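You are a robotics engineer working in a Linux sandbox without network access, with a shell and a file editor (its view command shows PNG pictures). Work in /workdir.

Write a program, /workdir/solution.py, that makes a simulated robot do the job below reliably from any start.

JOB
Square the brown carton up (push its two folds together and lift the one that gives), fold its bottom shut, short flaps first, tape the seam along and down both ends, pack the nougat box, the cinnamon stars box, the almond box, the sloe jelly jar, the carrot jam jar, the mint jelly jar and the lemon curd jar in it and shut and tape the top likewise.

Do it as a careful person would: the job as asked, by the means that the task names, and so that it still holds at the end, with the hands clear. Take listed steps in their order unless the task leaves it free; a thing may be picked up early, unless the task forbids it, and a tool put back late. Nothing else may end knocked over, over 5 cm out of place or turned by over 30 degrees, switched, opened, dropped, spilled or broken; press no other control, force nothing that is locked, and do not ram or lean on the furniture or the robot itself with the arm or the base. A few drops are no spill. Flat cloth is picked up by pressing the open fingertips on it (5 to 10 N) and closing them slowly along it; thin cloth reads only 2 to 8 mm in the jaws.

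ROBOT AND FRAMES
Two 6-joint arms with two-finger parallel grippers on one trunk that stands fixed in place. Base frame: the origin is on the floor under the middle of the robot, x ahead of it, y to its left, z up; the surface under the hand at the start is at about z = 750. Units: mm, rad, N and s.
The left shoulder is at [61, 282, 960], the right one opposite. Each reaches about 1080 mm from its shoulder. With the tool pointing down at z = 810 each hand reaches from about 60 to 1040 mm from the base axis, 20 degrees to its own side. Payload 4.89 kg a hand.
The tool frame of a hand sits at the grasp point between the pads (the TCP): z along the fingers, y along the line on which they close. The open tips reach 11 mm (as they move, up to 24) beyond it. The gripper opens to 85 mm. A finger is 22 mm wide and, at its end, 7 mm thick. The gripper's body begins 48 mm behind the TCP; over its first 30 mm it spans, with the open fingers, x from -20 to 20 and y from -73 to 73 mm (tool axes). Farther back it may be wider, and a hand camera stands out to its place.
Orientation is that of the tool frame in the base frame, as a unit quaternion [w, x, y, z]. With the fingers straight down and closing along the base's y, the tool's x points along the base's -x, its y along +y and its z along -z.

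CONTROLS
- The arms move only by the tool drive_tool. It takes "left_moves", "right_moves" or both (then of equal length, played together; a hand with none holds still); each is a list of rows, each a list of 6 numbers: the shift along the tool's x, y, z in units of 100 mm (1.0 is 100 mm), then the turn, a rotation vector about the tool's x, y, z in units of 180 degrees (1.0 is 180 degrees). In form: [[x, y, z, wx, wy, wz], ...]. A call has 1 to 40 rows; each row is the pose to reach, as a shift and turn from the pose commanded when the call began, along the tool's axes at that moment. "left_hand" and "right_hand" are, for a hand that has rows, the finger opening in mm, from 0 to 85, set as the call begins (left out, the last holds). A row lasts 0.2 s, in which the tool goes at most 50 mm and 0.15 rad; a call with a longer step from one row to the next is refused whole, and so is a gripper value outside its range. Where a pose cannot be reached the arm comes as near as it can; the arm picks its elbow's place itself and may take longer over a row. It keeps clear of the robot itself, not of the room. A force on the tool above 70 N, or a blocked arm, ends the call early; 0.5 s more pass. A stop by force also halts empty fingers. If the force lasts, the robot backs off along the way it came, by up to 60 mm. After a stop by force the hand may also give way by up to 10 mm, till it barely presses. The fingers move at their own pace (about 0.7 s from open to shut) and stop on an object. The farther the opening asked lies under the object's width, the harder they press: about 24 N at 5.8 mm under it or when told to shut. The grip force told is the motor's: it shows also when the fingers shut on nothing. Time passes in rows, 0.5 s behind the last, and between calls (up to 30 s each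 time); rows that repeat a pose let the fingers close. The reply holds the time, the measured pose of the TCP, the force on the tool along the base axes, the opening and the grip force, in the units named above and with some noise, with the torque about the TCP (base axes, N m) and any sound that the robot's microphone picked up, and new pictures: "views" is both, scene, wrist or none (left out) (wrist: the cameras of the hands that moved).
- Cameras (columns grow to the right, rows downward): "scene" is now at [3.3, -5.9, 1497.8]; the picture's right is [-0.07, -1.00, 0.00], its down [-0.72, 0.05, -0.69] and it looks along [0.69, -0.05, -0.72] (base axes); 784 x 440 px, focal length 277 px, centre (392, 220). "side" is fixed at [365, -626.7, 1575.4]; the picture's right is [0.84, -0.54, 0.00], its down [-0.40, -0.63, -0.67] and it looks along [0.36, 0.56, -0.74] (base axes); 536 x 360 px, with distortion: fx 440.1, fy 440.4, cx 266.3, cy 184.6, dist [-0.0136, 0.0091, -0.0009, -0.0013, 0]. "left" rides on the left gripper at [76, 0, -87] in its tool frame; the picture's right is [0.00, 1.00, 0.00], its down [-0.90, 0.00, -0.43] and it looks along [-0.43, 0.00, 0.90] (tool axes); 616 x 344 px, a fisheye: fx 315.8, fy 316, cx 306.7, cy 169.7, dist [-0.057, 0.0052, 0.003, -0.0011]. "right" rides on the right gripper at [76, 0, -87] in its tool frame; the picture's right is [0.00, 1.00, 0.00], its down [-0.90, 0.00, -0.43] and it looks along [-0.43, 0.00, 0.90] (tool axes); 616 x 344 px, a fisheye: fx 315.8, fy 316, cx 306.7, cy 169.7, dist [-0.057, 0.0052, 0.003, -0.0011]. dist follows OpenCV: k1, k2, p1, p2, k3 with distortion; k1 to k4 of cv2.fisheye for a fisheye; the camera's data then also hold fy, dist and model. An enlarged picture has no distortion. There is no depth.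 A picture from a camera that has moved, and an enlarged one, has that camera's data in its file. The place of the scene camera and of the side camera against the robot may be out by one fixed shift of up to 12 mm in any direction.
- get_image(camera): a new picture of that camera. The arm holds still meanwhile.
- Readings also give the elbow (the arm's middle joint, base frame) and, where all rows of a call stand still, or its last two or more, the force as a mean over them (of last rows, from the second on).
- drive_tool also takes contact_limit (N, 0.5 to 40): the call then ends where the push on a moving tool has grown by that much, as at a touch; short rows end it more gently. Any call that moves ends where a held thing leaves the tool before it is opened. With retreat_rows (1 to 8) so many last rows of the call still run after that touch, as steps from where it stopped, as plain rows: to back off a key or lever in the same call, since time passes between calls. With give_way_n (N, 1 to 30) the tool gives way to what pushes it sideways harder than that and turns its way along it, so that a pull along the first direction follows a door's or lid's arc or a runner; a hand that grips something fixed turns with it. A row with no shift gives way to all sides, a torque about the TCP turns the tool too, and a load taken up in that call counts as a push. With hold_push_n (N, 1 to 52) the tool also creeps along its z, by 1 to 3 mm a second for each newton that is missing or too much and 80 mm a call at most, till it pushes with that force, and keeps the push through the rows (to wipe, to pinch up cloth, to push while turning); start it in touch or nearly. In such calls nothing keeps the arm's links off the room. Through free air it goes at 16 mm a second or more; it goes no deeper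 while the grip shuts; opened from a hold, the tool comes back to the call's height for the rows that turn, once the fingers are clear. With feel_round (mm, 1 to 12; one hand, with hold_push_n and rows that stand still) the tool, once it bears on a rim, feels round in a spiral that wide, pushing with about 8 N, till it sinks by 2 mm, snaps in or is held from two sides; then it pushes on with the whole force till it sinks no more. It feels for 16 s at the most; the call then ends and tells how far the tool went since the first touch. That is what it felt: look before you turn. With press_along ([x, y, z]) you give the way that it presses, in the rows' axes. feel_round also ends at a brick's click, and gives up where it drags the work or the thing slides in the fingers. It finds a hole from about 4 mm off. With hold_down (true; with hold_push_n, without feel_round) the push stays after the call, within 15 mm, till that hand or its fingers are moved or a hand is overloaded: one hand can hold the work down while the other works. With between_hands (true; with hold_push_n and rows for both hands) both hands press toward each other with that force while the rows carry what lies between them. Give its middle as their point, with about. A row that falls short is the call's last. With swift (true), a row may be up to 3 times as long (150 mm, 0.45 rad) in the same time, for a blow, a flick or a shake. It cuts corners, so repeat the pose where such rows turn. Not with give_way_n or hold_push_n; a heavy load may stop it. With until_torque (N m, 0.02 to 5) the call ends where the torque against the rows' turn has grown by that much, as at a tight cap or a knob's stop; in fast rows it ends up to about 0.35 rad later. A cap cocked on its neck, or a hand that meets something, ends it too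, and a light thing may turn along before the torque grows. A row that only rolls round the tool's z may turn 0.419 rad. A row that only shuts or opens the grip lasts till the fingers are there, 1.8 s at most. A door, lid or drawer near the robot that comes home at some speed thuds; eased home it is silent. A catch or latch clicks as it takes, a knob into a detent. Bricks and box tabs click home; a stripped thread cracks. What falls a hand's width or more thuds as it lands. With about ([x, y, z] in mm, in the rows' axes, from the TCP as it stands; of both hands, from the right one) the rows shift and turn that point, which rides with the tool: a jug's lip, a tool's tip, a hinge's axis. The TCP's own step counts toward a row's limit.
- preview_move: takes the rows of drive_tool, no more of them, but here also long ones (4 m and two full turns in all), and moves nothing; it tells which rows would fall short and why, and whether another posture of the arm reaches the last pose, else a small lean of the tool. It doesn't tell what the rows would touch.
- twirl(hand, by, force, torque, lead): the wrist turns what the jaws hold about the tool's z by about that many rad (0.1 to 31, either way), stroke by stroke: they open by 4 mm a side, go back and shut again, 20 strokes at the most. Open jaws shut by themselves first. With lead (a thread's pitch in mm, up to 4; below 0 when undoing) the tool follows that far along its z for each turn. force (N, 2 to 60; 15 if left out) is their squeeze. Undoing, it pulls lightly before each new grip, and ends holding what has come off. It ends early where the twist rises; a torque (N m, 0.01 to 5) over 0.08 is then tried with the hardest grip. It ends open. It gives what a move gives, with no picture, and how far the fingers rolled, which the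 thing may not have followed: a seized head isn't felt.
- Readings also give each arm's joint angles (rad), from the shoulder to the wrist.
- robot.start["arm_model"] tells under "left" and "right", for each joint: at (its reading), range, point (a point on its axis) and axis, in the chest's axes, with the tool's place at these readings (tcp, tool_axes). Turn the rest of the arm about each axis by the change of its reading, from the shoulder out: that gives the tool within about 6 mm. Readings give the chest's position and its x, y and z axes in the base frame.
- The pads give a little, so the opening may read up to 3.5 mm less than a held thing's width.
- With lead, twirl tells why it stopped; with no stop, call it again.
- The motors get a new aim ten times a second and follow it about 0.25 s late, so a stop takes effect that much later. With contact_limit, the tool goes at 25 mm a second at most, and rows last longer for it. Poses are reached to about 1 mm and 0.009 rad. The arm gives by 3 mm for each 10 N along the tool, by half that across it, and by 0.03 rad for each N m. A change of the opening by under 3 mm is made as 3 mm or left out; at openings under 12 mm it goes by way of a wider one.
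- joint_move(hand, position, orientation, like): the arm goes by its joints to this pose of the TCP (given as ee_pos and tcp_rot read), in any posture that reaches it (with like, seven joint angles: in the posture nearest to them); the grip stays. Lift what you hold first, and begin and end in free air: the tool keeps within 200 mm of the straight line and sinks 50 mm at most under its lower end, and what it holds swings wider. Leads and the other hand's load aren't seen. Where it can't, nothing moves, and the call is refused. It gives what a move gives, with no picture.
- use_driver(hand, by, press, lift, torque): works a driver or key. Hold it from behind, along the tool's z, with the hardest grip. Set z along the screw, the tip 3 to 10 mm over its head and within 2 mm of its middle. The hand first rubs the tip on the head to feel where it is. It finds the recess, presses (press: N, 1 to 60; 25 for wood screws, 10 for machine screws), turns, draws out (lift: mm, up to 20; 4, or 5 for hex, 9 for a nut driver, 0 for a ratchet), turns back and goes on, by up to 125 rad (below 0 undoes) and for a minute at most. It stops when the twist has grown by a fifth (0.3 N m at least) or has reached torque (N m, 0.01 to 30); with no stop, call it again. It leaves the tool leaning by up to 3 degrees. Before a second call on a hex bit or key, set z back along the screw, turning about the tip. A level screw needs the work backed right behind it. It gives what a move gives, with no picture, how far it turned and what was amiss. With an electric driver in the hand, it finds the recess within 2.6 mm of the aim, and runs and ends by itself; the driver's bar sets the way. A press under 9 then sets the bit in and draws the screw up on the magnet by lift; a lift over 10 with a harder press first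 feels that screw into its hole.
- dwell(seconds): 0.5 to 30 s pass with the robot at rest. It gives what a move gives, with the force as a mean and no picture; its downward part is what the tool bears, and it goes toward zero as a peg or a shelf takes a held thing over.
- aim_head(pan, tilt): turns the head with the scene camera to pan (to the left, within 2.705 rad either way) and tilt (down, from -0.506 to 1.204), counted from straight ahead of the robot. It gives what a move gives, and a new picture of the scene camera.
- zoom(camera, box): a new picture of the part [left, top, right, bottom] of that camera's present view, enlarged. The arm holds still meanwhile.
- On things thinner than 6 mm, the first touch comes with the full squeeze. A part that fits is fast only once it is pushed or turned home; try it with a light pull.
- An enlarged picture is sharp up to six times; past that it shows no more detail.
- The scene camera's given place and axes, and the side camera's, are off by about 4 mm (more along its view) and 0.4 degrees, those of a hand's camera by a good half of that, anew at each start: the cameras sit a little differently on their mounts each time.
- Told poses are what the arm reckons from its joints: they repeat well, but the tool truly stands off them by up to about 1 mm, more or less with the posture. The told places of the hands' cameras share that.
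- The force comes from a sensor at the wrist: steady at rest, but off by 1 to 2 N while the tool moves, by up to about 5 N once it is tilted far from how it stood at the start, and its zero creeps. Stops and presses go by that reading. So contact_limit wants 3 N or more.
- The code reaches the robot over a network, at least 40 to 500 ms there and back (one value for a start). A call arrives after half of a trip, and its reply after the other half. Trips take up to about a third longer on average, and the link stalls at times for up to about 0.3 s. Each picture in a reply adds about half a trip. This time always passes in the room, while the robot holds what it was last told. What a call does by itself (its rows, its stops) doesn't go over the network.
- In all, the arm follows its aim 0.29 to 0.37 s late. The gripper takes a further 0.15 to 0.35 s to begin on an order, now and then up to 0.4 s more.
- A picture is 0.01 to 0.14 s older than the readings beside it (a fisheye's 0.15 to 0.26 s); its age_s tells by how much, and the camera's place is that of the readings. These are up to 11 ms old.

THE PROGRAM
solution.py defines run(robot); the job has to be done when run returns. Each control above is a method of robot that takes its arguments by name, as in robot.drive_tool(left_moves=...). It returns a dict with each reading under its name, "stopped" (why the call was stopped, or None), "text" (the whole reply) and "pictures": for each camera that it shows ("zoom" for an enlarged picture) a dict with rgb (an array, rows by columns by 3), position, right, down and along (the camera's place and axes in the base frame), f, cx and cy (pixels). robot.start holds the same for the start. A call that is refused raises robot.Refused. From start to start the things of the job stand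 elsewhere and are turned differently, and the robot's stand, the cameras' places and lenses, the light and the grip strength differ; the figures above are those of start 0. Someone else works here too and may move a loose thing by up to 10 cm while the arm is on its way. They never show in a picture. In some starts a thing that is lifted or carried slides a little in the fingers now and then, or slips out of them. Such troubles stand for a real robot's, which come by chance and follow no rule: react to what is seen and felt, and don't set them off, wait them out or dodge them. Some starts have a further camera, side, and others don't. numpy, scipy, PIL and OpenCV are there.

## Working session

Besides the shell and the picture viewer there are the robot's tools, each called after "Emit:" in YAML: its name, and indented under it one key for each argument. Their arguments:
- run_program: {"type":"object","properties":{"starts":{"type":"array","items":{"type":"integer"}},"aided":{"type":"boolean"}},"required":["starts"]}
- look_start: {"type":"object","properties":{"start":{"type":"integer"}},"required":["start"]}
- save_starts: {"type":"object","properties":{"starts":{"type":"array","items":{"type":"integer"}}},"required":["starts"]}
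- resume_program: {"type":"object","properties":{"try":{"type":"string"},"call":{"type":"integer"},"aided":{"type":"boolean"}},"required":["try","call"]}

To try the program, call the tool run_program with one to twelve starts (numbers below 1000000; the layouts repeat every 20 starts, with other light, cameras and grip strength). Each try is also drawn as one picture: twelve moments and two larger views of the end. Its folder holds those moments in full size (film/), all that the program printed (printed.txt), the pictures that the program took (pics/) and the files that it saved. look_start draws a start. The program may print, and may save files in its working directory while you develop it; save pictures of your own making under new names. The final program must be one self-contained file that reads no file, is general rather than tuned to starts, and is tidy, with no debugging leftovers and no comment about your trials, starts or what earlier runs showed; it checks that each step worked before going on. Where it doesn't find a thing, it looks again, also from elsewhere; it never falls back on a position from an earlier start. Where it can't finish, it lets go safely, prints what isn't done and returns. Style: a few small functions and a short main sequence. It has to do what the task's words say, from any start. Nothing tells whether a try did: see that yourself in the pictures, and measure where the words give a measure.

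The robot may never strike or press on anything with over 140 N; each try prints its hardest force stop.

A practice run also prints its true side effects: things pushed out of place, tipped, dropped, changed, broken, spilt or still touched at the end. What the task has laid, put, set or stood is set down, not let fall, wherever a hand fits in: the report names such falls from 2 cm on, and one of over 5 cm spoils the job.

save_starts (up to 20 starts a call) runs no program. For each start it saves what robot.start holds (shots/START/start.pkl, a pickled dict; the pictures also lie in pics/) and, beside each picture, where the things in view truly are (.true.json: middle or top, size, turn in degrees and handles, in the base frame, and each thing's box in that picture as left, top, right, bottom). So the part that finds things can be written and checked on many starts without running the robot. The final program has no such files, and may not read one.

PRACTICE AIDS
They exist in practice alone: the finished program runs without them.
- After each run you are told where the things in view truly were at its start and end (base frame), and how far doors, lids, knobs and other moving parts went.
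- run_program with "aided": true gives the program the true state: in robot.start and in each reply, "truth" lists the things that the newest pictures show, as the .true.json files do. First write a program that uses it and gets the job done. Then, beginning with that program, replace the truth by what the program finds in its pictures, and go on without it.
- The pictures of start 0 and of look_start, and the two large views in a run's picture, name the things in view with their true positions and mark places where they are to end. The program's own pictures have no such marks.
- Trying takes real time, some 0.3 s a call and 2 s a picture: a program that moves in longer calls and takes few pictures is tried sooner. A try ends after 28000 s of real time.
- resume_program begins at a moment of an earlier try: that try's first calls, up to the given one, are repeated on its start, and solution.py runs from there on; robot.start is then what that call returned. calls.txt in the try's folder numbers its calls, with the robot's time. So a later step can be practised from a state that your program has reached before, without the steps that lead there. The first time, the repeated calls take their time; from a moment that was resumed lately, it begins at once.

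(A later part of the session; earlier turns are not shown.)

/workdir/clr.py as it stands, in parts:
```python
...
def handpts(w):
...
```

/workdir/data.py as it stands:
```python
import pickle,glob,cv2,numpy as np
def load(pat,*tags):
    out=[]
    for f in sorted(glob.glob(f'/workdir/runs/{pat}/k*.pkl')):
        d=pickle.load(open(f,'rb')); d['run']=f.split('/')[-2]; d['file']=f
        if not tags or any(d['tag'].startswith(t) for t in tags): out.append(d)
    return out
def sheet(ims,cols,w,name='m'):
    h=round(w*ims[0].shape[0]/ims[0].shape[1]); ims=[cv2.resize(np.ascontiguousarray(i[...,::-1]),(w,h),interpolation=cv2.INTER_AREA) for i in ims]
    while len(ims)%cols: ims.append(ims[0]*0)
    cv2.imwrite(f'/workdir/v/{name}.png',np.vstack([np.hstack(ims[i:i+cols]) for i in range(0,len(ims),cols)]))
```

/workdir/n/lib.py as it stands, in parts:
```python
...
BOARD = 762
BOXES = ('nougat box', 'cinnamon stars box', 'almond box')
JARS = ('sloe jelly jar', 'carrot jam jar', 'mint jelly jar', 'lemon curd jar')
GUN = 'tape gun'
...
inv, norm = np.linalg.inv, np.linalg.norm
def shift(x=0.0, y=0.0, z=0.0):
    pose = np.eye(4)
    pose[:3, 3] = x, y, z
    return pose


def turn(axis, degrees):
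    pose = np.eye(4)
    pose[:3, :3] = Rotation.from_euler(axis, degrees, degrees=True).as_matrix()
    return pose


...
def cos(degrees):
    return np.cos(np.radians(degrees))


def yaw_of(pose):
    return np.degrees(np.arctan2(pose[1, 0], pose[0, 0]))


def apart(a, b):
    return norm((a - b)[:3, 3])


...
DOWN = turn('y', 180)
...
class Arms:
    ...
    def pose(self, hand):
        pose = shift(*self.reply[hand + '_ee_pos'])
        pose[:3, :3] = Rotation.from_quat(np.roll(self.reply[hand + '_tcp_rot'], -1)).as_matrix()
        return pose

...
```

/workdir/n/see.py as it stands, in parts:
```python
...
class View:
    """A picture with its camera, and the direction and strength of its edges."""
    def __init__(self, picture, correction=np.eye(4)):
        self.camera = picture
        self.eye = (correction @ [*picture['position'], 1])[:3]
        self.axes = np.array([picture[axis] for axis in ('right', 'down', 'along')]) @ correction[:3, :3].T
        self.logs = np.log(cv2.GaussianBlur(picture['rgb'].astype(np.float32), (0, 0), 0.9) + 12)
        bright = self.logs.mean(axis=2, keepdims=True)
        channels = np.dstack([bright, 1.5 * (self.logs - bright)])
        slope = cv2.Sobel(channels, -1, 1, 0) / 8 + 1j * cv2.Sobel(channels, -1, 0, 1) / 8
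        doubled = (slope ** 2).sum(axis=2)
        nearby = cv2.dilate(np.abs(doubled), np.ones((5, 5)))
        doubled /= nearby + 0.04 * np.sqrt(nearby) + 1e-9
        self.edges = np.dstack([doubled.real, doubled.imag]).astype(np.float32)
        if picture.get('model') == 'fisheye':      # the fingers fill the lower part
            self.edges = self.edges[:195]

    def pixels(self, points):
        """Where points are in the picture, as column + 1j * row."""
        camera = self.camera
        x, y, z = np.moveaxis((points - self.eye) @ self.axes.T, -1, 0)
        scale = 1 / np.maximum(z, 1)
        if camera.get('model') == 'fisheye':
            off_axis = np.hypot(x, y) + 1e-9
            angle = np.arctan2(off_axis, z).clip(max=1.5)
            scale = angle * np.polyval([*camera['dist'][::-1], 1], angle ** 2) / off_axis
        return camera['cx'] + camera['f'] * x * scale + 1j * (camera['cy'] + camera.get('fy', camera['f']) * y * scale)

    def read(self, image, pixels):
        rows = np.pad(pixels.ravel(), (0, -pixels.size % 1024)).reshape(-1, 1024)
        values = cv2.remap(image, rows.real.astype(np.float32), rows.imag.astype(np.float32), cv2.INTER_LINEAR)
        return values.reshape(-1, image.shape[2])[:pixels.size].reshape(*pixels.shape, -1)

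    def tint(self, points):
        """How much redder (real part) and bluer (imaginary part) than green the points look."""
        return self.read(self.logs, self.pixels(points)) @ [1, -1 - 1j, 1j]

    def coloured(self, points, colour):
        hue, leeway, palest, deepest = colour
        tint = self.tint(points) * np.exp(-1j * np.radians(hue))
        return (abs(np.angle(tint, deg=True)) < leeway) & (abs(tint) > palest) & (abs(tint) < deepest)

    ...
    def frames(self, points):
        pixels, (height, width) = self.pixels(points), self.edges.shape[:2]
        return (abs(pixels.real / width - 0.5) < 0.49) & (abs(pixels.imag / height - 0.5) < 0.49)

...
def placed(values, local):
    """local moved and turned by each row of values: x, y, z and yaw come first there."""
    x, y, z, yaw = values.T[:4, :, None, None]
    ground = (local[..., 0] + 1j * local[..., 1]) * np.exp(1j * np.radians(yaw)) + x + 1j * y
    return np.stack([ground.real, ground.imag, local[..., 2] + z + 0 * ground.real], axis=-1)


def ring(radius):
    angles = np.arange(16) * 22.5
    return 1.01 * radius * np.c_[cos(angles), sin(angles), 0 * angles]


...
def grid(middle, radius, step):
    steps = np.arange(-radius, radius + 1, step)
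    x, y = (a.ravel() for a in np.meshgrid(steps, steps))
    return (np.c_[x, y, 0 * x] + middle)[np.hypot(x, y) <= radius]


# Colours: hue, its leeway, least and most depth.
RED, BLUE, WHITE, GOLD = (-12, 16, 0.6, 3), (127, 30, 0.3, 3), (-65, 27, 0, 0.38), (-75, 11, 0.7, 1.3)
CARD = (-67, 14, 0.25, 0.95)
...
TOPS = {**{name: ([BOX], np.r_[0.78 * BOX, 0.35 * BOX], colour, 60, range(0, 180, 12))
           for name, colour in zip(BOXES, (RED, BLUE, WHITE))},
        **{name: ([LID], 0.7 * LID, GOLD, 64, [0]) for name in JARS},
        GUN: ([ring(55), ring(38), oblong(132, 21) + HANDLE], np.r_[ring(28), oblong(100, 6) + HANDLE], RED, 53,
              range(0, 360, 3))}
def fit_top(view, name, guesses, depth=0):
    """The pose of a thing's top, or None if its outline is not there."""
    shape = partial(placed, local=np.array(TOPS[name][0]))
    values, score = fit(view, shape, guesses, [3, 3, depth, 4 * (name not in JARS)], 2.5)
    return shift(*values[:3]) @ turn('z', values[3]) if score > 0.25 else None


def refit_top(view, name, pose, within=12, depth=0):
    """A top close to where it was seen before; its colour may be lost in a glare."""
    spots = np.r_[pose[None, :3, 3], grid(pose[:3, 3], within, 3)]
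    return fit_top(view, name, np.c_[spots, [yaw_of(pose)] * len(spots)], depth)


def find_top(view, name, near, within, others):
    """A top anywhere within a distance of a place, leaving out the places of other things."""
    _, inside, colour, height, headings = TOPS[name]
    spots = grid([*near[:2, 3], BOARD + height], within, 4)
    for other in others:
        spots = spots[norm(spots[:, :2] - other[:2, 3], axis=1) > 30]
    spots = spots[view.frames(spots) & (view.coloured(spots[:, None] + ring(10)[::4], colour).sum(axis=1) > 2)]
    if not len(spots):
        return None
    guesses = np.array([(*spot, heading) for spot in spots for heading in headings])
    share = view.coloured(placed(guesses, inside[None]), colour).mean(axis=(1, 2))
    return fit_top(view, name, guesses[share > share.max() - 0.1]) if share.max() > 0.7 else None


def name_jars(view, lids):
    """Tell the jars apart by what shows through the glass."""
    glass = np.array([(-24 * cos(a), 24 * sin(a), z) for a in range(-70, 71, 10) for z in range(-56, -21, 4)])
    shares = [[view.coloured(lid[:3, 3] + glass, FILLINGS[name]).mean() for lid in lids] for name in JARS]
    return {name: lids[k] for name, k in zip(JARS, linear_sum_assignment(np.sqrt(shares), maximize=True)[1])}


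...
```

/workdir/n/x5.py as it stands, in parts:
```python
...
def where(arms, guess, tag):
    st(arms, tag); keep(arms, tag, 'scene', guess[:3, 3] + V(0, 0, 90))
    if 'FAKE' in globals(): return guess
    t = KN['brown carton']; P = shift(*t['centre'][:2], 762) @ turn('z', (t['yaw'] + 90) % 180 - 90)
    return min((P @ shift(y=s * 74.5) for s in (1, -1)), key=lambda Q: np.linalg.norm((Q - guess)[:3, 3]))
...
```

```bash
cd /workdir; cat > depth.py <<'E'
exec(open('clr.py').read())
from scipy.optimize import minimize
def pts(pose,w):
    H=HP[w]; return (np.c_[H,np.ones(len(H))]@pose.T)[:,:3]
HP={w:handpts(w) for w in (56,57,68,69)}
def wall(X,SL=25,SS=0):
    x,y,z=X.T
    w=np.minimum(105-abs(x)+np.maximum(z-96,0)*np.tan(np.radians(SS)),72.5-abs(y)+np.maximum(z-100,0)*np.tan(np.radians(SL)))
    top=np.where(105-abs(x)<72.5-abs(y)+np.maximum(z-100,0)*np.tan(np.radians(SL)),172,100+75*cos(SL))
    d=np.maximum(w,z-top); i=d.argmin(); return d[i],X[i].round()
def box(X,c):
    d=np.c_[abs(X[:,0]-c[0])-31,abs(X[:,1]-c[1])-17,X[:,2]-68]; return (norm(np.maximum(d,0),axis=1)+np.minimum(d.max(1),0)).min()
def jar(X,c):
    d=np.c_[np.hypot(X[:,0]-c[0],X[:,1]-c[1])-25,X[:,2]-72]; return (norm(np.maximum(d,0),axis=1)+np.minimum(d.max(1),0)).min()
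B=[(0,46),(0,-46),(0,0)]
def cl(x,y,yaw,tilt,up,isjar,nb):
    X=pts(shift(x,y,(72 if isjar else 68)+up)@turn('z',yaw)@turn('y',tilt)@DOWN,57 if isjar else 69)
    w,p=wall(X); r=[w]+[box(X,c) for c in B[:nb]]+([jar(X,(x,-y))] if isjar else [])
    return np.round(r,1),p
if __name__=='__main__':
  for up in (2,-3,-6,-9,-12):
    print('up',up)
    for a in ((0,46,90,-12,0,0),(0,46,-90,18,0,0),(0,-46,-90,-12,0,1),(0,0,90,0,0,2),(0,0,90,12,0,2),(65,-29,-36,-26,1,3),(-65,-29,36,26,1,3)):
        print('  ',a,*cl(*a[:4],up,*a[4:]))
    for sx in (1,-1):
        best=max(((min(min(cl(sx*x,-y,-sx*yaw,-sx*t,up,1,3)[0]),x-56+1,2*y-50+1),x,y,yaw,t) for x in (63,65,67) for y in (28,29,31) for yaw in range(20,56,4) for t in range(14,36,3)))
        print('   best jar',sx,best)
E
python3 depth.py
```

```text
up 2
   (0, 46, 90, -12, 0, 0) [12.5] [-34.  60.  57.]
   (0, 46, -90, 18, 0, 0) [6.4] [-17. 105. 174.]
   (0, -46, -90, -12, 0, 1) [12.5 62.8] [-41. -60.  57.]
   (0, 0, 90, 0, 0, 2) [ 7.5 18.3 18.3] [ 17. -95. 164.]
   (0, 0, 90, 12, 0, 2) [17.3 18.7 15.4] [ 14.  74. 141.]
   (65, -29, -36, -26, 1, 3) [ 2.7 40.   6.4 29.4  2.4] [ 31. -74. 109.]
   (-65, -29, 36, 26, 1, 3) [ 2.7 46.5  6.4 29.4  2.4] [-31. -74. 109.]
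   best jar 1 (np.float64(3.1), 65, 29, 40, 23)
   best jar -1 (np.float64(3.1), 65, 29, 40, 23)
up -3
   (0, 46, 90, -12, 0, 0) [12.5] [-34.  60.  52.]
   (0, 46, -90, 18, 0, 0) [1.4] [-17. 105. 169.]
   (0, -46, -90, -12, 0, 1) [12.5 57.8] [-41. -60.  52.]
   (0, 0, 90, 0, 0, 2) [ 5.  18.3 18.3] [  17. -101.  171.]
   (0, 0, 90, 12, 0, 2) [14.9 17.1 15.4] [ 14.  74. 136.]
   (65, -29, -36, -26, 1, 3) [ 0.3 35.   1.6 27.8 -2.1] [ 31. -74. 104.]
   (-65, -29, 36, 26, 1, 3) [ 0.3 44.3  1.6 27.8 -2.1] [-31. -74. 104.]
   best jar 1 (np.float64(1.4), 65, 31, 44, 26)
   best jar -1 (np.float64(1.4), 65, 31, 44, 26)
up -6
   (0, 46, 90, -12, 0, 0) [12.5] [-34.  60.  49.]
   (0, 46, -90, 18, 0, 0) [-1.6] [-17. 105. 166.]
   (0, -46, -90, -12, 0, 1) [12.5 54.8] [-41. -60.  49.]
   (0, 0, 90, 0, 0, 2) [ 3.6 18.3 18.3] [  17. -101.  168.]
   (0, 0, 90, 12, 0, 2) [13.5 16.8 15.4] [ 14.  74. 133.]
   (65, -29, -36, -26, 1, 3) [-1.1 32.   0.7 26.5 -2.1] [ 31. -74. 101.]
   (-65, -29, 36, 26, 1, 3) [-1.1 42.4  0.7 26.5 -2.1] [-31. -74. 101.]
   best jar 1 (np.float64(0.6), 67, 31, 40, 32)
   best jar -1 (np.float64(0.6), 67, 31, 40, 32)
up -9
   (0, 46, 90, -12, 0, 0) [12.5] [-34.  60.  46.]
   (0, 46, -90, 18, 0, 0) [-3.2] [-17. 105. 163.]
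   (0, -46, -90, -12, 0, 1) [12.5 51.8] [-41. -60.  46.]
   (0, 0, 90, 0, 0, 2) [ 2.2 18.3 18.3] [  17. -101.  165.]
   (0, 0, 90, 12, 0, 2) [12.1 16.8 15.4] [ 14.  74. 130.]
   (65, -29, -36, -26, 1, 3) [-1.4 29.   0.7 25.5 -2.1] [ 31. -74.  98.]
   (-65, -29, 36, 26, 1, 3) [-1.4 40.1  0.7 25.5 -2.1] [-31. -74.  98.]
   best jar 1 (np.float64(0.3), 67, 31, 40, 29)
   best jar -1 (np.float64(0.6), 67, 31, 40, 32)
up -12
   (0, 46, 90, -12, 0, 0) [11.3] [ 14.  85. 151.]
   (0, 46, -90, 18, 0, 0) [-4.6] [-17. 105. 160.]
   (0, -46, -90, -12, 0, 1) [11.3 48.8] [-14. -85. 151.]
   (0, 0, 90, 0, 0, 2) [ 0.8 18.3 18.3] [  17. -101.  162.]
   (0, 0, 90, 12, 0, 2) [10.7 15.8 15.4] [ 14.  74. 127.]
   (65, -29, -36, -26, 1, 3) [-1.4 26.   0.7 24.9 -2.1] [ 31. -74.  95.]
   (-65, -29, 36, 26, 1, 3) [-1.4 38.   0.7 24.9 -2.1] [-31. -74.  95.]
   best jar 1 (np.float64(0.1), 67, 29, 40, 26)
   best jar -1 (np.float64(-0.4), 67, 31, 44, 26)
```

```bash
cd /workdir; cat > depth2.py <<'E'
exec(open('depth.py').read().split("if __name__")[0])
for up in (-4,-6):
  for a in ((0,46,90,-12,0,0),(0,46,90,-8,0,0),(0,46,-90,22,0,0),(0,46,-90,26,0,0),(0,46,-90,30,0,0),(0,0,90,4,0,2),(0,0,90,8,0,2),(0,0,90,16,0,2)):
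    print(up,a,*cl(*a[:4],up,*a[4:]))
E
python3 depth2.py
python3 - <<'E'
import re
s=open('/workdir/n/see.py').read()
s=s.replace("""        if picture.get('model') == 'fisheye':      # the fingers fill the lower part
            self.edges = self.edges[:195]
""","""        self.fisheye = picture.get('model') == 'fisheye'
""")
s=s.replace("        if camera.get('model') == 'fisheye':\n","        if self.fisheye:\n")
s=s.replace("    return shift(*values[:3]) @ turn('z', values[3]) if score > 0.25 else None","    return shift(*values[:3]) @ turn('z', values[3]) if score > (0.32 if view.fisheye else 0.25) else None")
s=s.replace("""    return fit_top(view, name, guesses[share > share.max() - 0.1]) if share.max() > 0.7 else None""","""    return fit_top(view, name, guesses[share > 0.7]) if share.max() > 0.7 else None""")
open('/workdir/n/see.py','w').write(s)
E
cat > tf.py <<'E'
import time
from data import *
exec(open('n/lib.py').read()); exec(open('n/see.py').read())
_fit=fit; Q=[]
def fit(*a):
    r=_fit(*a); Q.append(r[1]); return r
D=[d for d in load('03[45]*','find the','gun') if d['cam']=='zoom' and d['pic']['f']<1000]
seen=set()
for d in D:
    if d['run'] in seen: continue
    seen.add(d['run'])
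    v=View(d['pic'],d['offset']['scene'] if np.shape(d['offset']['scene'])==(4,4) else np.eye(4)); K=d['known']; got=[]; s=''; t0=time.time()
    c=shift(*K['brown carton inside']['top'])
    for n in (GUN,*BOXES,*JARS):
        r=find_top(v,n,c,520,got)
        if r is None: s+=f' {n[:3]}:NONE'; continue
        got.append(r)
        e=min(norm(r[:2,3]-t['centre'][:2]) for m,t in K.items() if (m.endswith('jar') and n in JARS) or n in m)
        s+=f' {n[:3]}:{Q[-1]*100:.0f}/{e:.0f}'
    print(d['run'],s,'%.1fs'%(time.time()-t0))
E
python3 tf.py
```

```text
-4 (0, 46, 90, -12, 0, 0) [12.5] [-34.  60.  51.]
-4 (0, 46, 90, -8, 0, 0) [7.1] [ 14.  92. 156.]
-4 (0, 46, -90, 22, 0, 0) [8.4] [-17.  98. 172.]
-4 (0, 46, -90, 26, 0, 0) [9.9] [34. 63. 55.]
-4 (0, 46, -90, 30, 0, 0) [9.3] [34. 63. 56.]
-4 (0, 0, 90, 4, 0, 2) [13.5 18.2 17.3] [ 17. -83. 151.]
-4 (0, 0, 90, 8, 0, 2) [21.9 17.5 16.3] [ 14.  69. 140.]
-4 (0, 0, 90, 16, 0, 2) [ 7.2 16.5 14.6] [ 14.  79. 130.]
-6 (0, 46, 90, -12, 0, 0) [12.5] [-34.  60.  49.]
-6 (0, 46, 90, -8, 0, 0) [6.2] [ 14.  92. 154.]
-6 (0, 46, -90, 22, 0, 0) [7.5] [-17.  98. 170.]
-6 (0, 46, -90, 26, 0, 0) [9.9] [34. 63. 53.]
-6 (0, 46, -90, 30, 0, 0) [9.3] [34. 63. 54.]
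-6 (0, 0, 90, 4, 0, 2) [12.6 17.9 17.3] [ 17. -83. 149.]
-6 (0, 0, 90, 8, 0, 2) [21.  17.3 16.3] [ 14.  69. 138.]
-6 (0, 0, 90, 16, 0, 2) [ 6.2 16.4 14.6] [ 14.  79. 128.]
034_start40  tap:52/38 nou:58/0 cin:40/2 alm:45/0 slo:48/10 car:45/11 min:41/11 lem:33/12 4.6s
035_start40  tap:56/38 nou:59/4 cin:41/2 alm:44/4 slo:48/1 car:45/1 min:41/2 lem:32/3 5.1s
035_start41  tap:53/38 nou:48/4 cin:43/3 alm:45/1 slo:45/2 car:48/3 min:41/3 lem:41/2 6.8s
035_start43  tap:50/38 nou:26/191 cin:NONE alm:27/363 slo:49/1 car:45/2 min:42/3 lem:42/3 2.7s
035_start45  tap:48/38 nou:26/177 cin:NONE alm:26/171 slo:46/2 car:45/1 min:48/2 lem:42/1 2.6s
035_start46  tap:53/37 nou:48/4 cin:43/5 alm:41/220 slo:46/1 car:46/1 min:43/1 lem:38/1 4.8s
035_start47  tap:51/38 nou:37/4 cin:54/4 alm:37/607 slo:42/3 car:40/3 min:39/5 lem:38/3 4.4s
035_start49  tap:55/39 nou:36/3 cin:52/4 alm:43/4 slo:44/1 car:40/1 min:40/1 lem:30/1 2.1s
035_start50  tap:55/39 nou:45/4 cin:53/3 alm:40/128 slo:47/2 car:42/4 min:38/3 lem:38/3 4.2s
035_start52  tap:56/39 nou:41/4 cin:52/4 alm:47/231 slo:44/0 car:43/0 min:42/1 lem:38/1 3.8s
035_start53  tap:55/39 nou:43/3 cin:41/3 alm:38/494 slo:45/3 car:42/2 min:40/3 lem:39/2 3.9s
035_start55  tap:43/37 nou:27/166 cin:NONE alm:NONE slo:53/4 car:52/4 min:50/4 lem:42/4 2.8s
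035_start57  tap:55/37 nou:37/2 cin:39/5 alm:47/2 slo:47/3 car:43/2 min:40/6 lem:36/5 2.1s
```

```bash
cd /workdir; cat > tf2.py <<'E'
import time
from data import *
exec(open('n/lib.py').read()); exec(open('n/see.py').read())
D={}
for d in load('035*','find the'):
    if d['cam']=='zoom': D[d['run']]=d
ims=[]
for d in D.values():
    v=View(d['pic'],d['offset']['scene']); K=d['known']
    c=shift(*K['brown carton inside']['top'])
    _,inside,colour,height,headings=TOPS['almond box']
    spots=grid([*c[:2,3],BOARD+height],520,4)
    spots=spots[v.frames(spots)&(v.coloured(spots[:,None]+ring(10)[::4],colour).sum(axis=1)>2)]
    g=np.array([(*s,h) for s in spots for h in headings]); share=v.coloured(placed(g,inside[None]),colour).mean(axis=(1,2))
    im=d['pic']['rgb'].copy()
    for p,s in zip(v.pixels(g[share>.7,:3]),share[share>.7]): cv2.circle(im,(round(p.real),round(p.imag)),1,(255,0,255) if s>share.max()-.1 else (0,255,255),-1)
    t=K['almond box']; P=np.array([*t['centre'][:2],822]); tint=v.tint(placed(np.array([[*P,t['yaw']]]),inside[None])).ravel()
    L=v.read(v.logs,v.pixels(P[None]))[0]; B=v.read(v.logs,v.pixels(np.array([[c[0,3],c[1,3],766]])))[0]
    print(d['run'],'hue %.0f depth %.2f'%(np.angle(tint.mean(),deg=True),abs(tint.mean())),'share',v.coloured(placed(np.array([[*P,t['yaw']]]),inside[None]),colour).mean().round(2),L.round(2),B.round(2),len(spots))
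    ims.append(im)
sheet(ims,3,640)
E
python3 tf2.py
```

```text
035_start40 hue -78 depth 0.21 share 1.0 [5.32 5.28 5.09] [5.29 5.12 4.63] 6855
035_start41 hue -71 depth 0.06 share 1.0 [5.48 5.47 5.42] [5.36 5.21 4.78] 8084
035_start43 hue -72 depth 0.16 share 1.0 [5.36 5.32 5.16] [5.24 5.01 4.53] 6664
035_start45 hue -66 depth 0.19 share 1.0 [5.22 5.15 4.99] [5.21 5.01 4.55] 6646
035_start46 hue -70 depth 0.17 share 0.97 [5.4  5.36 5.24] [5.35 5.18 4.79] 7666
035_start47 hue -65 depth 0.25 share 1.0 [5.28 5.18 4.95] [5.27 5.03 4.53] 8340
035_start49 hue -82 depth 0.21 share 1.0 [4.96 4.96 4.76] [5.09 4.97 4.58] 2019
035_start50 hue -71 depth 0.27 share 0.94 [5.07 5.   4.76] [5.21 5.01 4.53] 6966
035_start52 hue -68 depth 0.28 share 0.88 [5.14 5.05 4.81] [5.2  4.99 4.49] 6966
035_start53 hue -67 depth 0.18 share 1.0 [5.36 5.3  5.14] [5.21 4.97 4.47] 7350
035_start55 hue -80 depth 0.15 share 1.0 [5.42 5.41 5.28] [5.34 5.19 4.7 ] 6075
035_start57 hue -84 depth 0.22 share 1.0 [5.23 5.21 4.99] [5.14 4.96 4.42] 3047
```

View /workdir/v/m.png

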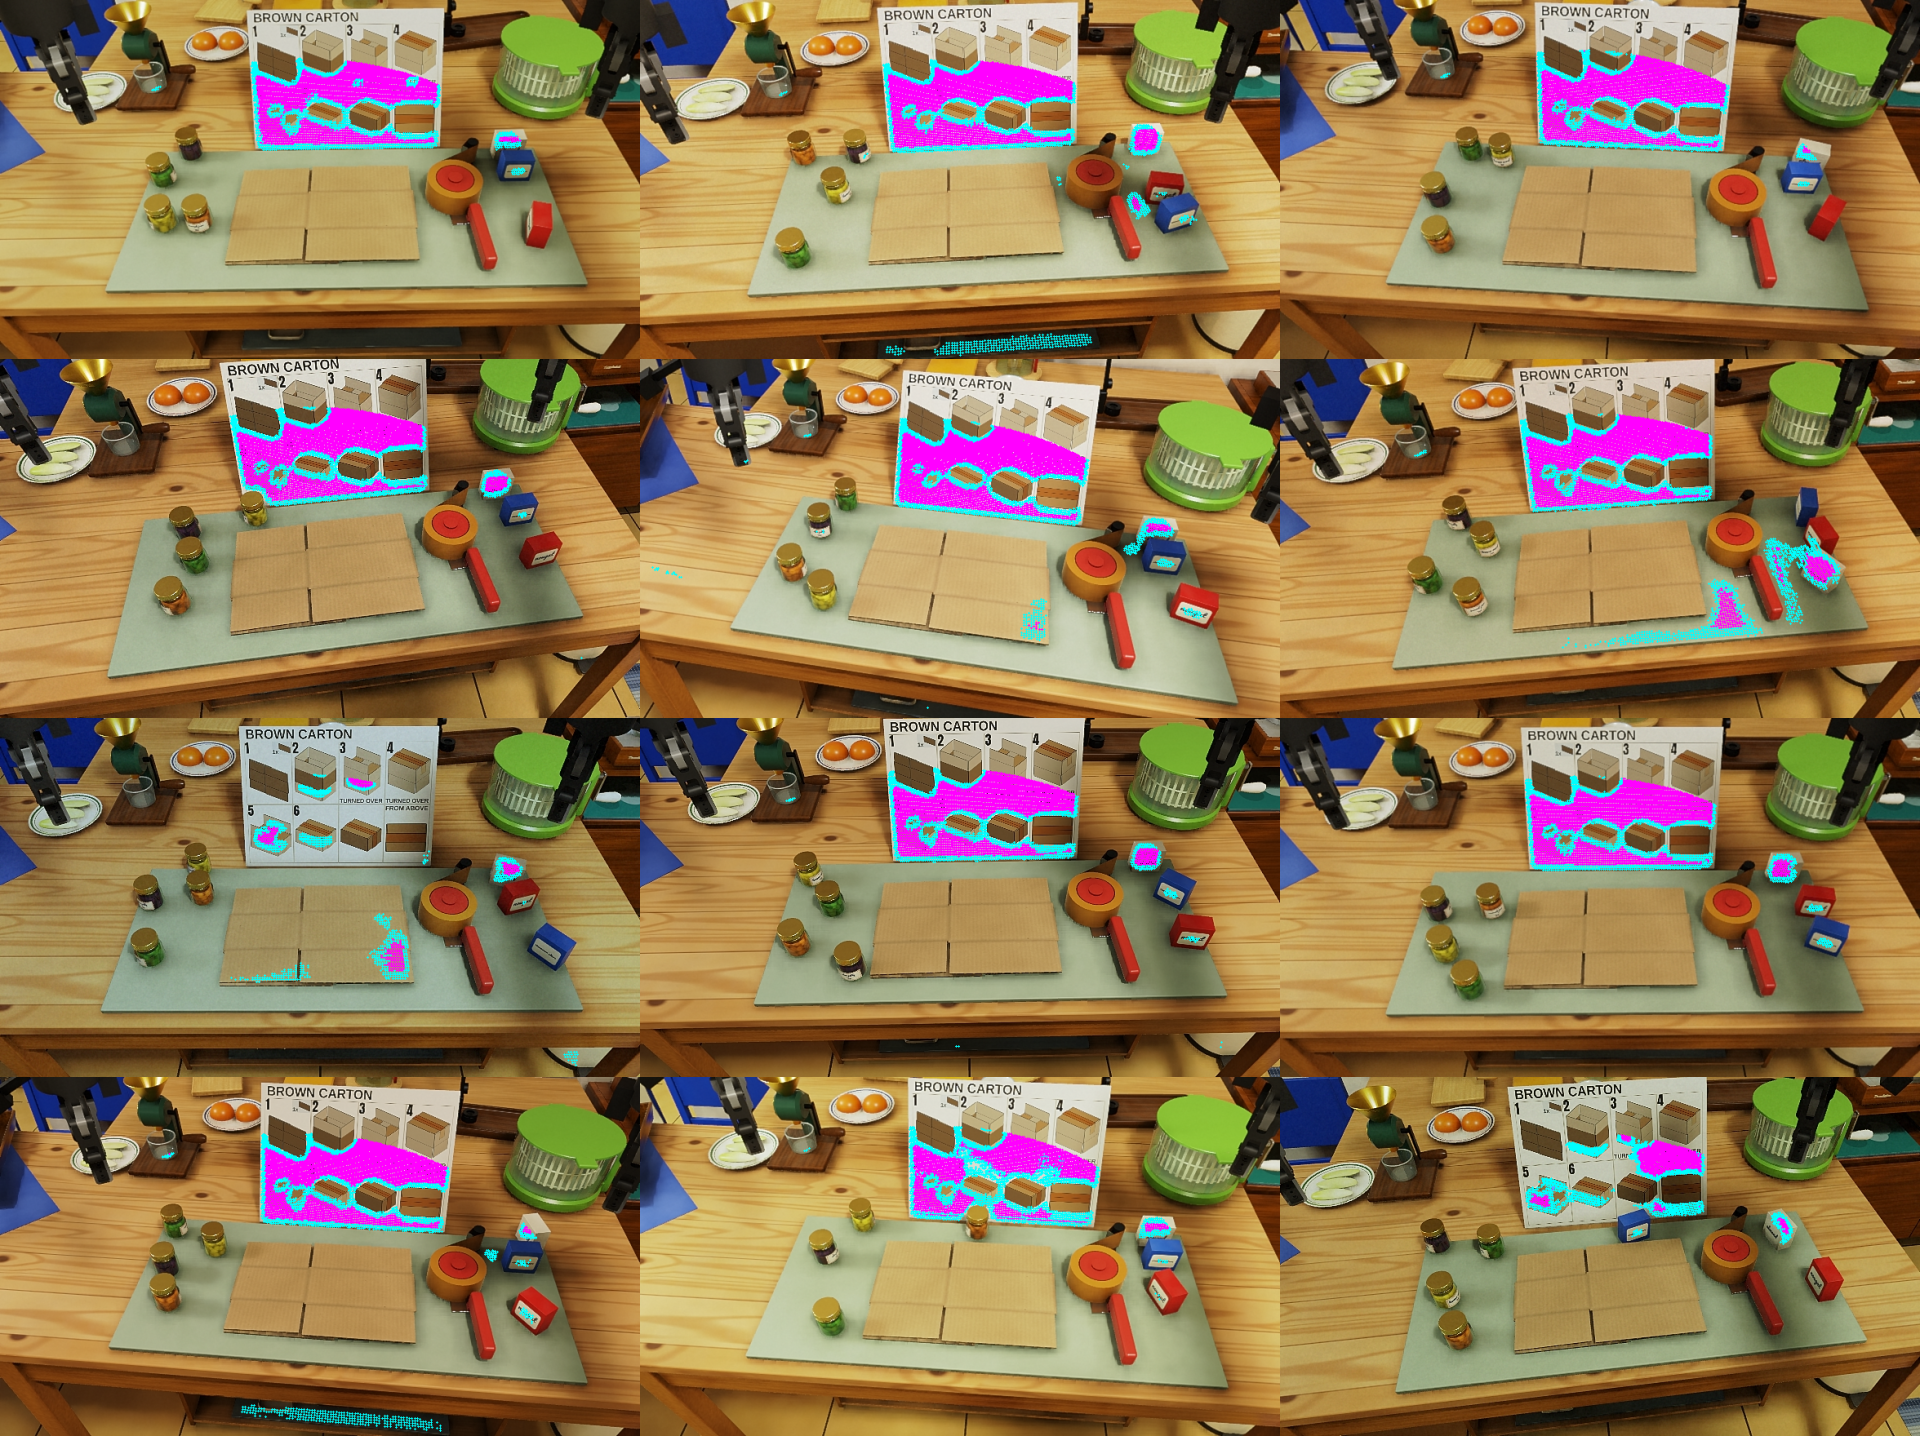

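```bash
cd /workdir; python3 - <<'E'
s=open('/workdir/n/see.py').read()
a=s.index('def find_top'); b=s.index('def name_jars')
s=s[:a]+'''def find_top(view, name, spots):
    """A top above any of the spots on the board."""
    _, inside, colour, height, headings = TOPS[name]
    spots = spots + [0, 0, height]
    spots = spots[view.frames(spots) & (view.coloured(spots[:, None] + ring(10)[::4], colour).sum(axis=1) > 2)]
    if not len(spots):
        return None
    guesses = np.c_[np.repeat(spots, len(headings), axis=0), np.tile(headings, len(spots))]
    share = view.coloured(placed(guesses, inside[None]), colour).mean(axis=(1, 2))
    return fit_top(view, name, guesses[share > share.max() - 0.1]) if share.max() > 0.7 else None


'''+s[b:]
s=s.replace("(-65, 27, 0, 0.38), (-75","(-75, 180, 0, 0.42), (-75")
s=s.replace('''    return fit_top(view, name, np.c_[spots, [yaw_of(pose)] * len(spots)], depth)
''','''    seen = fit_top(view, name, np.c_[spots, [yaw_of(pose)] * len(spots)], depth)
    return seen if seen is not None and apart(seen, pose) < within + depth + 4 else None
''')
open('/workdir/n/see.py','w').write(s)
E
cat > tf.py <<'E'
import time,sys
from data import *
exec(open('n/lib.py').read()); exec(open('n/see.py').read())
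_fit=fit; Q=[]
def fit(*a):
    r=_fit(*a); Q.append(r[1]); return r
D={}
for d in load('03[45]*','find the')+load('03[0-3]*','survey'):
    if d['cam']=='zoom' and (d['tag']!='survey' or d['run'] not in D): D[d['run']]=d
rng=np.random.default_rng(1)
for d in D.values():
  for cast in range(int(sys.argv[1])):
    pic=dict(d['pic']); pic['rgb']=(pic['rgb']*(1+(cast>0)*rng.uniform(-.05,.05,3))).clip(0,255).astype(np.uint8)
    v=View(pic); K=d['known']; got=[]; s=''; t0=time.time()
    home=shift(*K['brown carton inside']['top'])@shift(0,42)
    for n in (GUN,*JARS,*BOXES):
        spots=grid([*home[:2,3],BOARD],540,4); spots=spots[abs(spots[:,0]-home[0,3])<215]
        for o in got: spots=spots[norm(spots[:,:2]-o[:2,3],axis=1)>55]
        r=find_top(v,n,spots)
        if r is None: s+=f' {n[:3]}:NONE'; continue
        got.append(r)
        e=min(norm(r[:2,3]-t['centre'][:2]) for m,t in K.items() if (m.endswith('jar') and n in JARS) or n in m)
        s+=f' {n[:3]}:{Q[-1]*100:.0f}/{e:.0f}'
    print(d['run'],s,'%.1fs'%(time.time()-t0),flush=True)
E
python3 tf.py 2
```

```text
Traceback (most recent call last):
  File "/workdir/tf.py", line 9, in <module>
    if d['cam']=='zoom' and (d['tag']!='survey' or d['run'] not in D): D[d['run']]=d
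       ~^^^^^^^
KeyError: 'cam'
```

```bash
cd /workdir; sed -i "s/if d\['cam'\]=='zoom' and/if d.get('cam','zoom')=='zoom' and 'model' not in d['pic'] and/" tf.py; python3 tf.py 2
```

```text
034_start40  tap:52/38 slo:48/10 car:45/11 min:41/11 lem:33/12 nou:58/0 cin:40/2 alm:37/342 3.8s
034_start40  tap:52/38 slo:48/10 car:45/11 min:41/11 lem:34/12 nou:58/1 cin:40/2 alm:37/341 3.2s
035_start40  tap:52/38 slo:48/10 car:45/11 min:41/11 lem:33/12 nou:57/0 cin:40/2 alm:36/665 3.3s
035_start40  tap:52/38 slo:48/10 car:45/11 min:41/11 lem:33/12 nou:57/0 cin:40/2 alm:36/665 3.3s
035_start41  tap:54/47 slo:47/10 car:45/11 min:27/11 lem:NONE nou:49/8 cin:44/8 alm:29/792 3.7s
035_start41  tap:54/47 slo:47/10 car:45/11 min:27/11 lem:NONE nou:49/8 cin:44/9 alm:29/793 5.4s
035_start43  tap:50/27 slo:50/16 car:38/18 min:38/17 lem:37/17 nou:48/12 cin:45/13 alm:30/480 3.5s
035_start43  tap:50/27 slo:50/16 car:38/17 min:37/17 lem:38/18 nou:48/12 cin:45/13 alm:30/480 5.1s
035_start45  tap:51/36 slo:45/1 car:42/1 min:40/2 lem:43/3 nou:36/9 cin:39/8 alm:38/487 4.2s
035_start45  tap:51/36 slo:45/1 car:42/1 min:40/2 lem:43/3 nou:36/9 cin:39/8 alm:37/487 4.0s
035_start46  tap:48/28 slo:46/21 car:46/20 min:44/19 lem:38/22 nou:48/26 cin:42/27 alm:45/27 5.7s
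035_start46  tap:48/28 slo:46/21 car:46/20 min:44/19 lem:38/22 nou:48/26 cin:42/27 alm:45/27 4.7s
035_start47  tap:49/31 slo:43/13 car:40/14 min:39/16 lem:39/14 nou:NONE cin:49/1037 alm:37/7 3.6s
035_start47  tap:48/31 slo:43/13 car:40/14 min:39/16 lem:39/14 nou:NONE cin:49/1037 alm:37/7 3.6s
035_start49  tap:52/38 slo:44/12 car:41/14 min:40/16 lem:30/15 nou:35/15 cin:50/14 alm:45/17 5.2s
035_start49  tap:52/38 slo:44/12 car:41/14 min:41/16 lem:30/16 nou:35/15 cin:50/14 alm:45/16 4.9s
035_start50  tap:56/50 slo:46/12 car:42/13 min:38/12 lem:38/13 nou:45/12 cin:36/1036 alm:31/785 4.8s
035_start50  tap:56/50 slo:47/12 car:42/12 min:38/12 lem:38/13 nou:45/12 cin:36/1036 alm:29/185 4.9s
035_start52  tap:50/25 slo:43/13 car:44/17 min:42/14 lem:39/14 nou:40/25 cin:51/24 alm:46/23 3.8s
035_start52  tap:49/26 slo:43/13 car:44/17 min:42/14 lem:39/14 nou:40/25 cin:51/24 alm:45/23 3.2s
035_start53  tap:49/34 slo:46/11 car:42/10 min:41/12 lem:40/11 nou:40/6 cin:40/8 alm:30/825 5.2s
035_start53  tap:50/34 slo:46/11 car:42/10 min:41/12 lem:40/10 nou:40/6 cin:40/7 alm:29/161 4.2s
035_start55  tap:47/28 slo:48/10 car:47/14 min:46/11 lem:37/12 nou:42/13 cin:50/14 alm:30/406 3.3s
035_start55  tap:47/28 slo:48/10 car:47/14 min:46/11 lem:37/12 nou:42/13 cin:50/14 alm:29/405 4.3s
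035_start57  tap:50/25 slo:47/24 car:44/21 min:40/28 lem:37/25 nou:34/13 cin:38/22 alm:46/15 3.5s
035_start57  tap:50/25 slo:47/24 car:44/21 min:40/28 lem:37/25 nou:34/13 cin:38/22 alm:46/15 3.8s
032_start20  tap:47/21 slo:47/20 car:46/21 min:45/24 lem:37/26 nou:58/16 cin:43/19 alm:28/657 3.6s
032_start20  tap:47/21 slo:47/20 car:45/21 min:45/24 lem:37/26 nou:58/16 cin:43/19 alm:28/657 4.1s
032_start21  tap:52/49 slo:49/9 car:47/9 min:NONE lem:NONE nou:49/11 cin:51/12 alm:30/794 4.5s
032_start21  tap:52/49 slo:49/9 car:47/9 min:NONE lem:NONE nou:49/11 cin:51/12 alm:31/794 5.2s
032_start22  tap:49/40 slo:46/9 car:46/8 min:40/8 lem:37/7 nou:41/12 cin:35/68 alm:48/11 5.5s
032_start22  tap:49/40 slo:46/9 car:46/9 min:41/8 lem:37/7 nou:41/12 cin:35/68 alm:48/11 4.0s
032_start23  tap:49/43 slo:48/7 car:40/7 min:39/7 lem:38/8 nou:47/10 cin:49/10 alm:32/486 2.8s
032_start23  tap:49/43 slo:48/7 car:40/7 min:39/7 lem:38/8 nou:47/10 cin:49/10 alm:33/486 2.7s
032_start24  tap:48/33 slo:44/14 car:43/17 min:41/12 lem:43/17 nou:47/13 cin:57/13 alm:49/13 3.3s
032_start24  tap:48/33 slo:44/14 car:43/17 min:41/13 lem:43/17 nou:46/13 cin:57/13 alm:48/13 2.9s
032_start25  tap:46/31 slo:48/12 car:41/11 min:43/16 lem:40/15 nou:39/17 cin:40/16 alm:46/16 3.6s
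032_start25  tap:46/31 slo:48/12 car:41/11 min:43/16 lem:40/15 nou:39/16 cin:40/16 alm:46/16 4.1s
032_start28  tap:46/34 slo:42/13 car:37/12 min:36/17 lem:29/16 nou:46/19 cin:44/21 alm:46/21 6.2s
032_start28  tap:46/34 slo:37/12 car:42/13 min:36/17 lem:29/16 nou:46/19 cin:44/21 alm:46/21 5.5s
032_start31  tap:49/27 slo:47/22 car:44/25 min:41/24 lem:34/23 nou:38/25 cin:59/26 alm:42/25 3.0s
032_start31  tap:49/27 slo:47/22 car:44/25 min:41/24 lem:34/24 nou:39/25 cin:59/26 alm:45/25 4.4s
032_start35  tap:52/43 slo:47/11 car:48/13 min:46/11 lem:37/12 nou:42/14 cin:55/14 alm:53/13 3.7s
032_start35  tap:52/43 slo:47/11 car:46/11 min:48/13 lem:37/12 nou:42/14 cin:55/14 alm:53/13 2.9s
032_start36  tap:50/44 slo:46/2 car:36/2 min:35/2 lem:33/3 nou:42/6 cin:46/6 alm:30/512 2.9s
032_start36  tap:50/44 slo:46/2 car:36/2 min:35/2 lem:33/3 nou:42/5 cin:46/7 alm:31/512 2.6s
032_start37  tap:50/20 slo:46/24 car:44/23 min:41/27 lem:39/25 nou:36/22 cin:39/26 alm:49/23 3.0s
032_start37  tap:50/20 slo:46/24 car:44/23 min:41/27 lem:39/25 nou:36/22 cin:39/26 alm:49/23 3.2s
032_start38  tap:48/34 slo:46/15 car:40/14 min:41/16 lem:37/16 nou:51/7 cin:53/8 alm:34/724 2.8s
032_start38  tap:48/33 slo:46/15 car:41/16 min:40/14 lem:37/16 nou:51/7 cin:53/8 alm:34/724 2.6s
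```

```bash
cd /workdir; sed -i "s/@shift(0,42)/@shift(42,-72.5)/" tf.py; sed -i "s/(-75, 180, 0, 0.42)/(-65, 30, 0, 0.4)/" n/see.py
python3 - <<'E'
s=open('/workdir/tf.py').read()
s=s.replace("""    print(d['run'],s,'%.1fs'%(time.time()-t0),flush=True)""","""    bad=[w for w in s.split() if 'NONE' in w or int(w.split('/')[1])>(55 if 'tap' in w else 30)]
    print(d['run'],cast,bad or '',s.split()[-1],'%.1fs'%(time.time()-t0),flush=True)""")
open('/workdir/tf.py','w').write(s)
E
python3 tf.py 3 | paste - - -
```

```text
034_start40 0  alm:45/1 2.5s	034_start40 1  alm:45/1 4.2s	034_start40 2  alm:44/0 3.3s
035_start40 0  alm:45/0 1.6s	035_start40 1  alm:45/0 2.2s	035_start40 2  alm:45/0 2.7s
035_start41 0  alm:44/12 2.2s	035_start41 1 ['alm:32/491'] alm:32/491 1.8s	035_start41 2  alm:44/12 3.8s
035_start43 0  alm:48/12 2.0s	035_start43 1  alm:48/12 2.9s	035_start43 2  alm:48/12 1.7s
035_start45 0  alm:47/6 1.5s	035_start45 1  alm:47/6 1.4s	035_start45 2  alm:47/6 1.4s
035_start46 0  alm:46/27 1.7s	035_start46 1 ['alm:34/293'] alm:34/293 1.7s	035_start46 2 ['alm:34/293'] alm:34/293 4.6s
035_start47 0  alm:37/7 3.1s	035_start47 1  alm:37/7 3.5s	035_start47 2  alm:37/7 3.2s
035_start49 0  alm:45/16 1.8s	035_start49 1 ['alm:34/502'] alm:34/502 2.1s	035_start49 2  alm:45/16 1.6s
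035_start50 0  alm:42/15 1.4s	035_start50 1  alm:42/15 1.2s	035_start50 2  alm:42/15 1.5s
035_start52 0  alm:46/23 1.7s	035_start52 1  alm:46/23 3.6s	035_start52 2  alm:46/23 2.2s
035_start53 0  alm:49/8 1.8s	035_start53 1  alm:49/8 1.9s	035_start53 2  alm:49/8 1.8s
035_start55 0  alm:48/14 2.4s	035_start55 1  alm:47/14 2.6s	035_start55 2  alm:48/14 1.2s
035_start57 0  alm:46/15 1.4s	035_start57 1  alm:46/15 1.5s	035_start57 2  alm:46/15 2.2s
032_start20 0  alm:47/20 2.3s	032_start20 1  alm:47/20 2.5s	032_start20 2  alm:47/20 2.6s
032_start21 0  alm:49/12 1.5s	032_start21 1  alm:49/12 1.5s	032_start21 2  alm:49/12 1.8s
032_start22 0  alm:48/11 1.5s	032_start22 1  alm:48/11 2.6s	032_start22 2  alm:48/11 2.8s
032_start23 0  alm:50/10 2.5s	032_start23 1  alm:50/10 2.4s	032_start23 2  alm:50/10 2.7s
032_start24 0  alm:49/13 2.3s	032_start24 1  alm:49/13 1.7s	032_start24 2  alm:49/13 4.5s
032_start25 0  alm:46/16 1.4s	032_start25 1  alm:46/16 1.5s	032_start25 2  alm:46/16 1.6s
032_start28 0  alm:46/21 2.2s	032_start28 1  alm:46/21 1.9s	032_start28 2  alm:46/21 1.3s
032_start31 0  alm:45/25 3.1s	032_start31 1  alm:45/25 2.9s	032_start31 2 ['alm:31/356'] alm:31/356 3.0s
032_start35 0  alm:53/13 3.0s	032_start35 1  alm:53/13 2.1s	032_start35 2  alm:52/13 2.9s
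032_start36 0  alm:53/7 1.4s	032_start36 1  alm:53/7 1.6s	032_start36 2  alm:52/7 2.0s
032_start37 0  alm:49/23 1.6s	032_start37 1 ['alm:26/396'] alm:26/396 1.6s	032_start37 2  alm:49/23 1.4s
032_start38 0  alm:51/8 1.2s	032_start38 1  alm:51/8 2.1s	032_start38 2  alm:51/8 1.2s
```

```bash
cd /workdir; for s in 40 41 43 45 46 47 49 50 52 53 55 57; do echo "# $s"; sed -n '/== gun/,/== pick nougat/p' runs/035_start$s/log.txt | grep -E "~|R5 |R16 " | cut -c1-130 | sed 's/red tape gun//'; done
```

```text
# 40
  #23 t40 R5 [605.8 -264.9 972.1] F[0.2 -1.6 -3.3] w22.1 g43.9 
   #23 ~  [658.0, -204.0, 791.0] -> [658.0, -244.0, 971.0] yaw 3.0 tilt 0
  #25 t44 R16 [606.4 -264.3 971.2] F[0.5 -1.8 -3.3] w22.1 g43.6 
   #27 ~  [658.0, -244.0, 971.0] -> [659.0, -205.0, 791.0] yaw 3.0 tilt 0
# 41
  #24 t40 R5 [656.4 -314.2 971.4] F[1.3 -3.0 -4.6] w22.1 g40.6 
   #24 ~  [708.0, -254.0, 791.0] -> [709.0, -294.0, 971.0] yaw 3.0 tilt 0
  #26 t44 R16 [656.1 -314.0 971.6] F[1.0 -3.0 -3.9] w22.1 g40.4 
   #26 ~  [709.0, -294.0, 971.0] -> [708.0, -294.0, 966.0] yaw 3.0 tilt 3
   #28 ~  [708.0, -294.0, 966.0] -> [708.0, -253.0, 791.0] yaw 3.0 tilt 0
# 43
  #23 t49 R5 [506.2 -263.8 971.8] F[0.9 -3.0 -4.1] w22.1 g31.8 
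   #23 ~  [558.0, -204.0, 791.0] -> [558.0, -244.0, 970.0] yaw 3.0 tilt 1
  #25 t54 R16 [506.8 -264.2 971.4] F[1.0 -2.1 -3.2] w22.1 g31.3 
   #27 ~  [558.0, -244.0, 970.0] -> [558.0, -203.0, 791.0] yaw 3.0 tilt 0
# 45
  #23 t40 R5 [505.1 -315.1 971.2] F[0.6 0.1 -3.9] w21.9 g34.5 
   #23 ~  [558.0, -254.0, 791.0] -> [557.0, -295.0, 970.0] yaw 3.0 tilt 0
  #25 t44 R16 [505.9 -314.5 971.7] F[0.4 0.3 -4.2] w21.9 g35.0 
   #27 ~  [557.0, -295.0, 970.0] -> [559.0, -254.0, 791.0] yaw 3.0 tilt 0
# 46
  #23 t46 R5 [604.5 -263.8 971.7] F[-0.2 -0.9 0.2] w22.1 g41.8 
   #23 ~  [659.0, -204.0, 791.0] -> [658.0, -244.0, 971.0] yaw 3.0 tilt 0
  #25 t50 R16 [604.6 -263.3 971.4] F[-0.4 -1.0 0.0] w22.1 g42.1 
   #27 ~  [658.0, -244.0, 971.0] -> [659.0, -203.0, 791.0] yaw 3.0 tilt 0
# 47
  #23 t48 R5 [557.1 -313.4 971.1] F[-0.4 2.4 -2.9] w22.1 g34.7 
   #23 ~  [608.0, -254.0, 791.0] -> [609.0, -293.0, 970.0] yaw 3.0 tilt 1
  #25 t53 R16 [556.4 -313.1 971.3] F[-0.2 3.2 -2.5] w22.1 g34.9 
   #27 ~  [609.0, -293.0, 970.0] -> [609.0, -253.0, 791.0] yaw 3.0 tilt 0
# 49
  #23 t39 R5 [556.8 -311.0 971.6] F[1.1 -0.2 -6.2] w22.0 g29.7 
   #23 ~  [608.0, -254.0, 791.0] -> [603.0, -292.0, 922.0] yaw 2.0 tilt 29
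  #25 t44 R16 [556.6 -312.1 971.4] F[0.9 0.1 -5.9] w22.0 g29.6 
   #27 ~  [603.0, -292.0, 922.0] -> [613.0, -252.0, 791.0] yaw 3.0 tilt 0
# 50
  #23 t40 R5 [555.7 -314.2 971.8] F[-0.3 0.8 -3.5] w21.8 g23.7 
   #23 ~  [608.0, -254.0, 791.0] -> [608.0, -294.0, 969.0] yaw 3.0 tilt 2
  #25 t44 R16 [556.3 -313.7 972.0] F[-1.3 1.2 -3.0] w21.8 g23.6 
   #27 ~  [608.0, -294.0, 969.0] -> [609.0, -254.0, 792.0] yaw 3.0 tilt 1
# 52
  #23 t43 R5 [554.9 -312.4 971.9] F[-0.9 -4.3 -2.3] w21.8 g39.2 
   #23 ~  [608.0, -254.0, 791.0] -> [608.0, -293.0, 971.0] yaw 3.0 tilt 0
  #25 t47 R16 [555.6 -312.8 971.9] F[-0.7 -4.2 -1.5] w21.8 g38.7 
   #27 ~  [608.0, -293.0, 971.0] -> [609.0, -252.0, 791.0] yaw 2.0 tilt 0
# 53
  #23 t44 R5 [606.0 -264.1 971.3] F[1.4 0.9 -4.2] w22.0 g34.4 
   #23 ~  [658.0, -204.0, 791.0] -> [658.0, -244.0, 971.0] yaw 3.0 tilt 0
  #25 t48 R16 [606.3 -263.6 971.4] F[0.9 1.2 -3.5] w22.0 g35.0 
   #27 ~  [658.0, -244.0, 971.0] -> [658.0, -203.0, 791.0] yaw 3.0 tilt 0
# 55
  #23 t44 R5 [506.8 -264.4 971.5] F[-0.6 -1.2 -5.3] w22.1 g30.8 
   #23 ~  [558.0, -204.0, 791.0] -> [560.0, -244.0, 970.0] yaw 3.0 tilt 0
  #25 t49 R16 [506.3 -264.5 971.8] F[-0.4 -0.4 -5.0] w22.1 g30.8 
   #27 ~  [560.0, -244.0, 970.0] -> [559.0, -205.0, 791.0] yaw 3.0 tilt 0
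# 57
  #23 t40 R5 [549.1 -370.0 971.4] F[0.3 -1.1 -4.1] w21.9 g27.1 
   #23 ~  [601.0, -309.0, 791.0] -> [602.0, -350.0, 970.0] yaw 3.0 tilt 1
  #25 t45 R16 [549.9 -369.7 971.2] F[0.6 -0.3 -4.2] w21.9 g26.8 
   #27 ~  [602.0, -350.0, 970.0] -> [602.0, -310.0, 791.0] yaw 3.0 tilt 0
```

```bash
cd /workdir; python3 - <<'E'
import pickle,glob,numpy as np
for f in sorted(glob.glob('runs/*/k*.pkl')):
    if '035_' in f or '034_' in f: continue
    d=pickle.load(open(f,'rb'))
    p=d['pic']
    if p.get('model')=='fisheye':
        g=d['known'].get('red tape gun',{}).get('centre')
        if g and np.linalg.norm(np.array(g)-p['position'])<190: print(f,d['tag'],g,np.round(p['position']),list(d.keys()))
E
ls runs/*/pics/*right.png | awk -F/ '{print $2}' | uniq -c | tail -40
```

```text
      1 010_start2
      1 010_start3
      1 016_start3
      1 016_start4
      1 018_start14
      1 018_start4
      1 019_start14
      1 019_start4
      1 020_start14
      1 021_start14
      1 021_start4
      3 028_start14
      1 030_start14
      1 031_start14
      4 032_start20
      4 032_start21
      2 032_start22
      4 032_start23
      4 032_start24
      2 032_start25
      4 032_start28
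      2 032_start31
      4 032_start35
      4 032_start36
      2 032_start37
      4 032_start38
      1 033_start25
      7 034_start40
     22 035_start40
     16 035_start41
     11 035_start43
     16 035_start45
     16 035_start46
     12 035_start47
     25 035_start49
     16 035_start50
     18 035_start52
     16 035_start53
     21 035_start55
     16 035_start57
```

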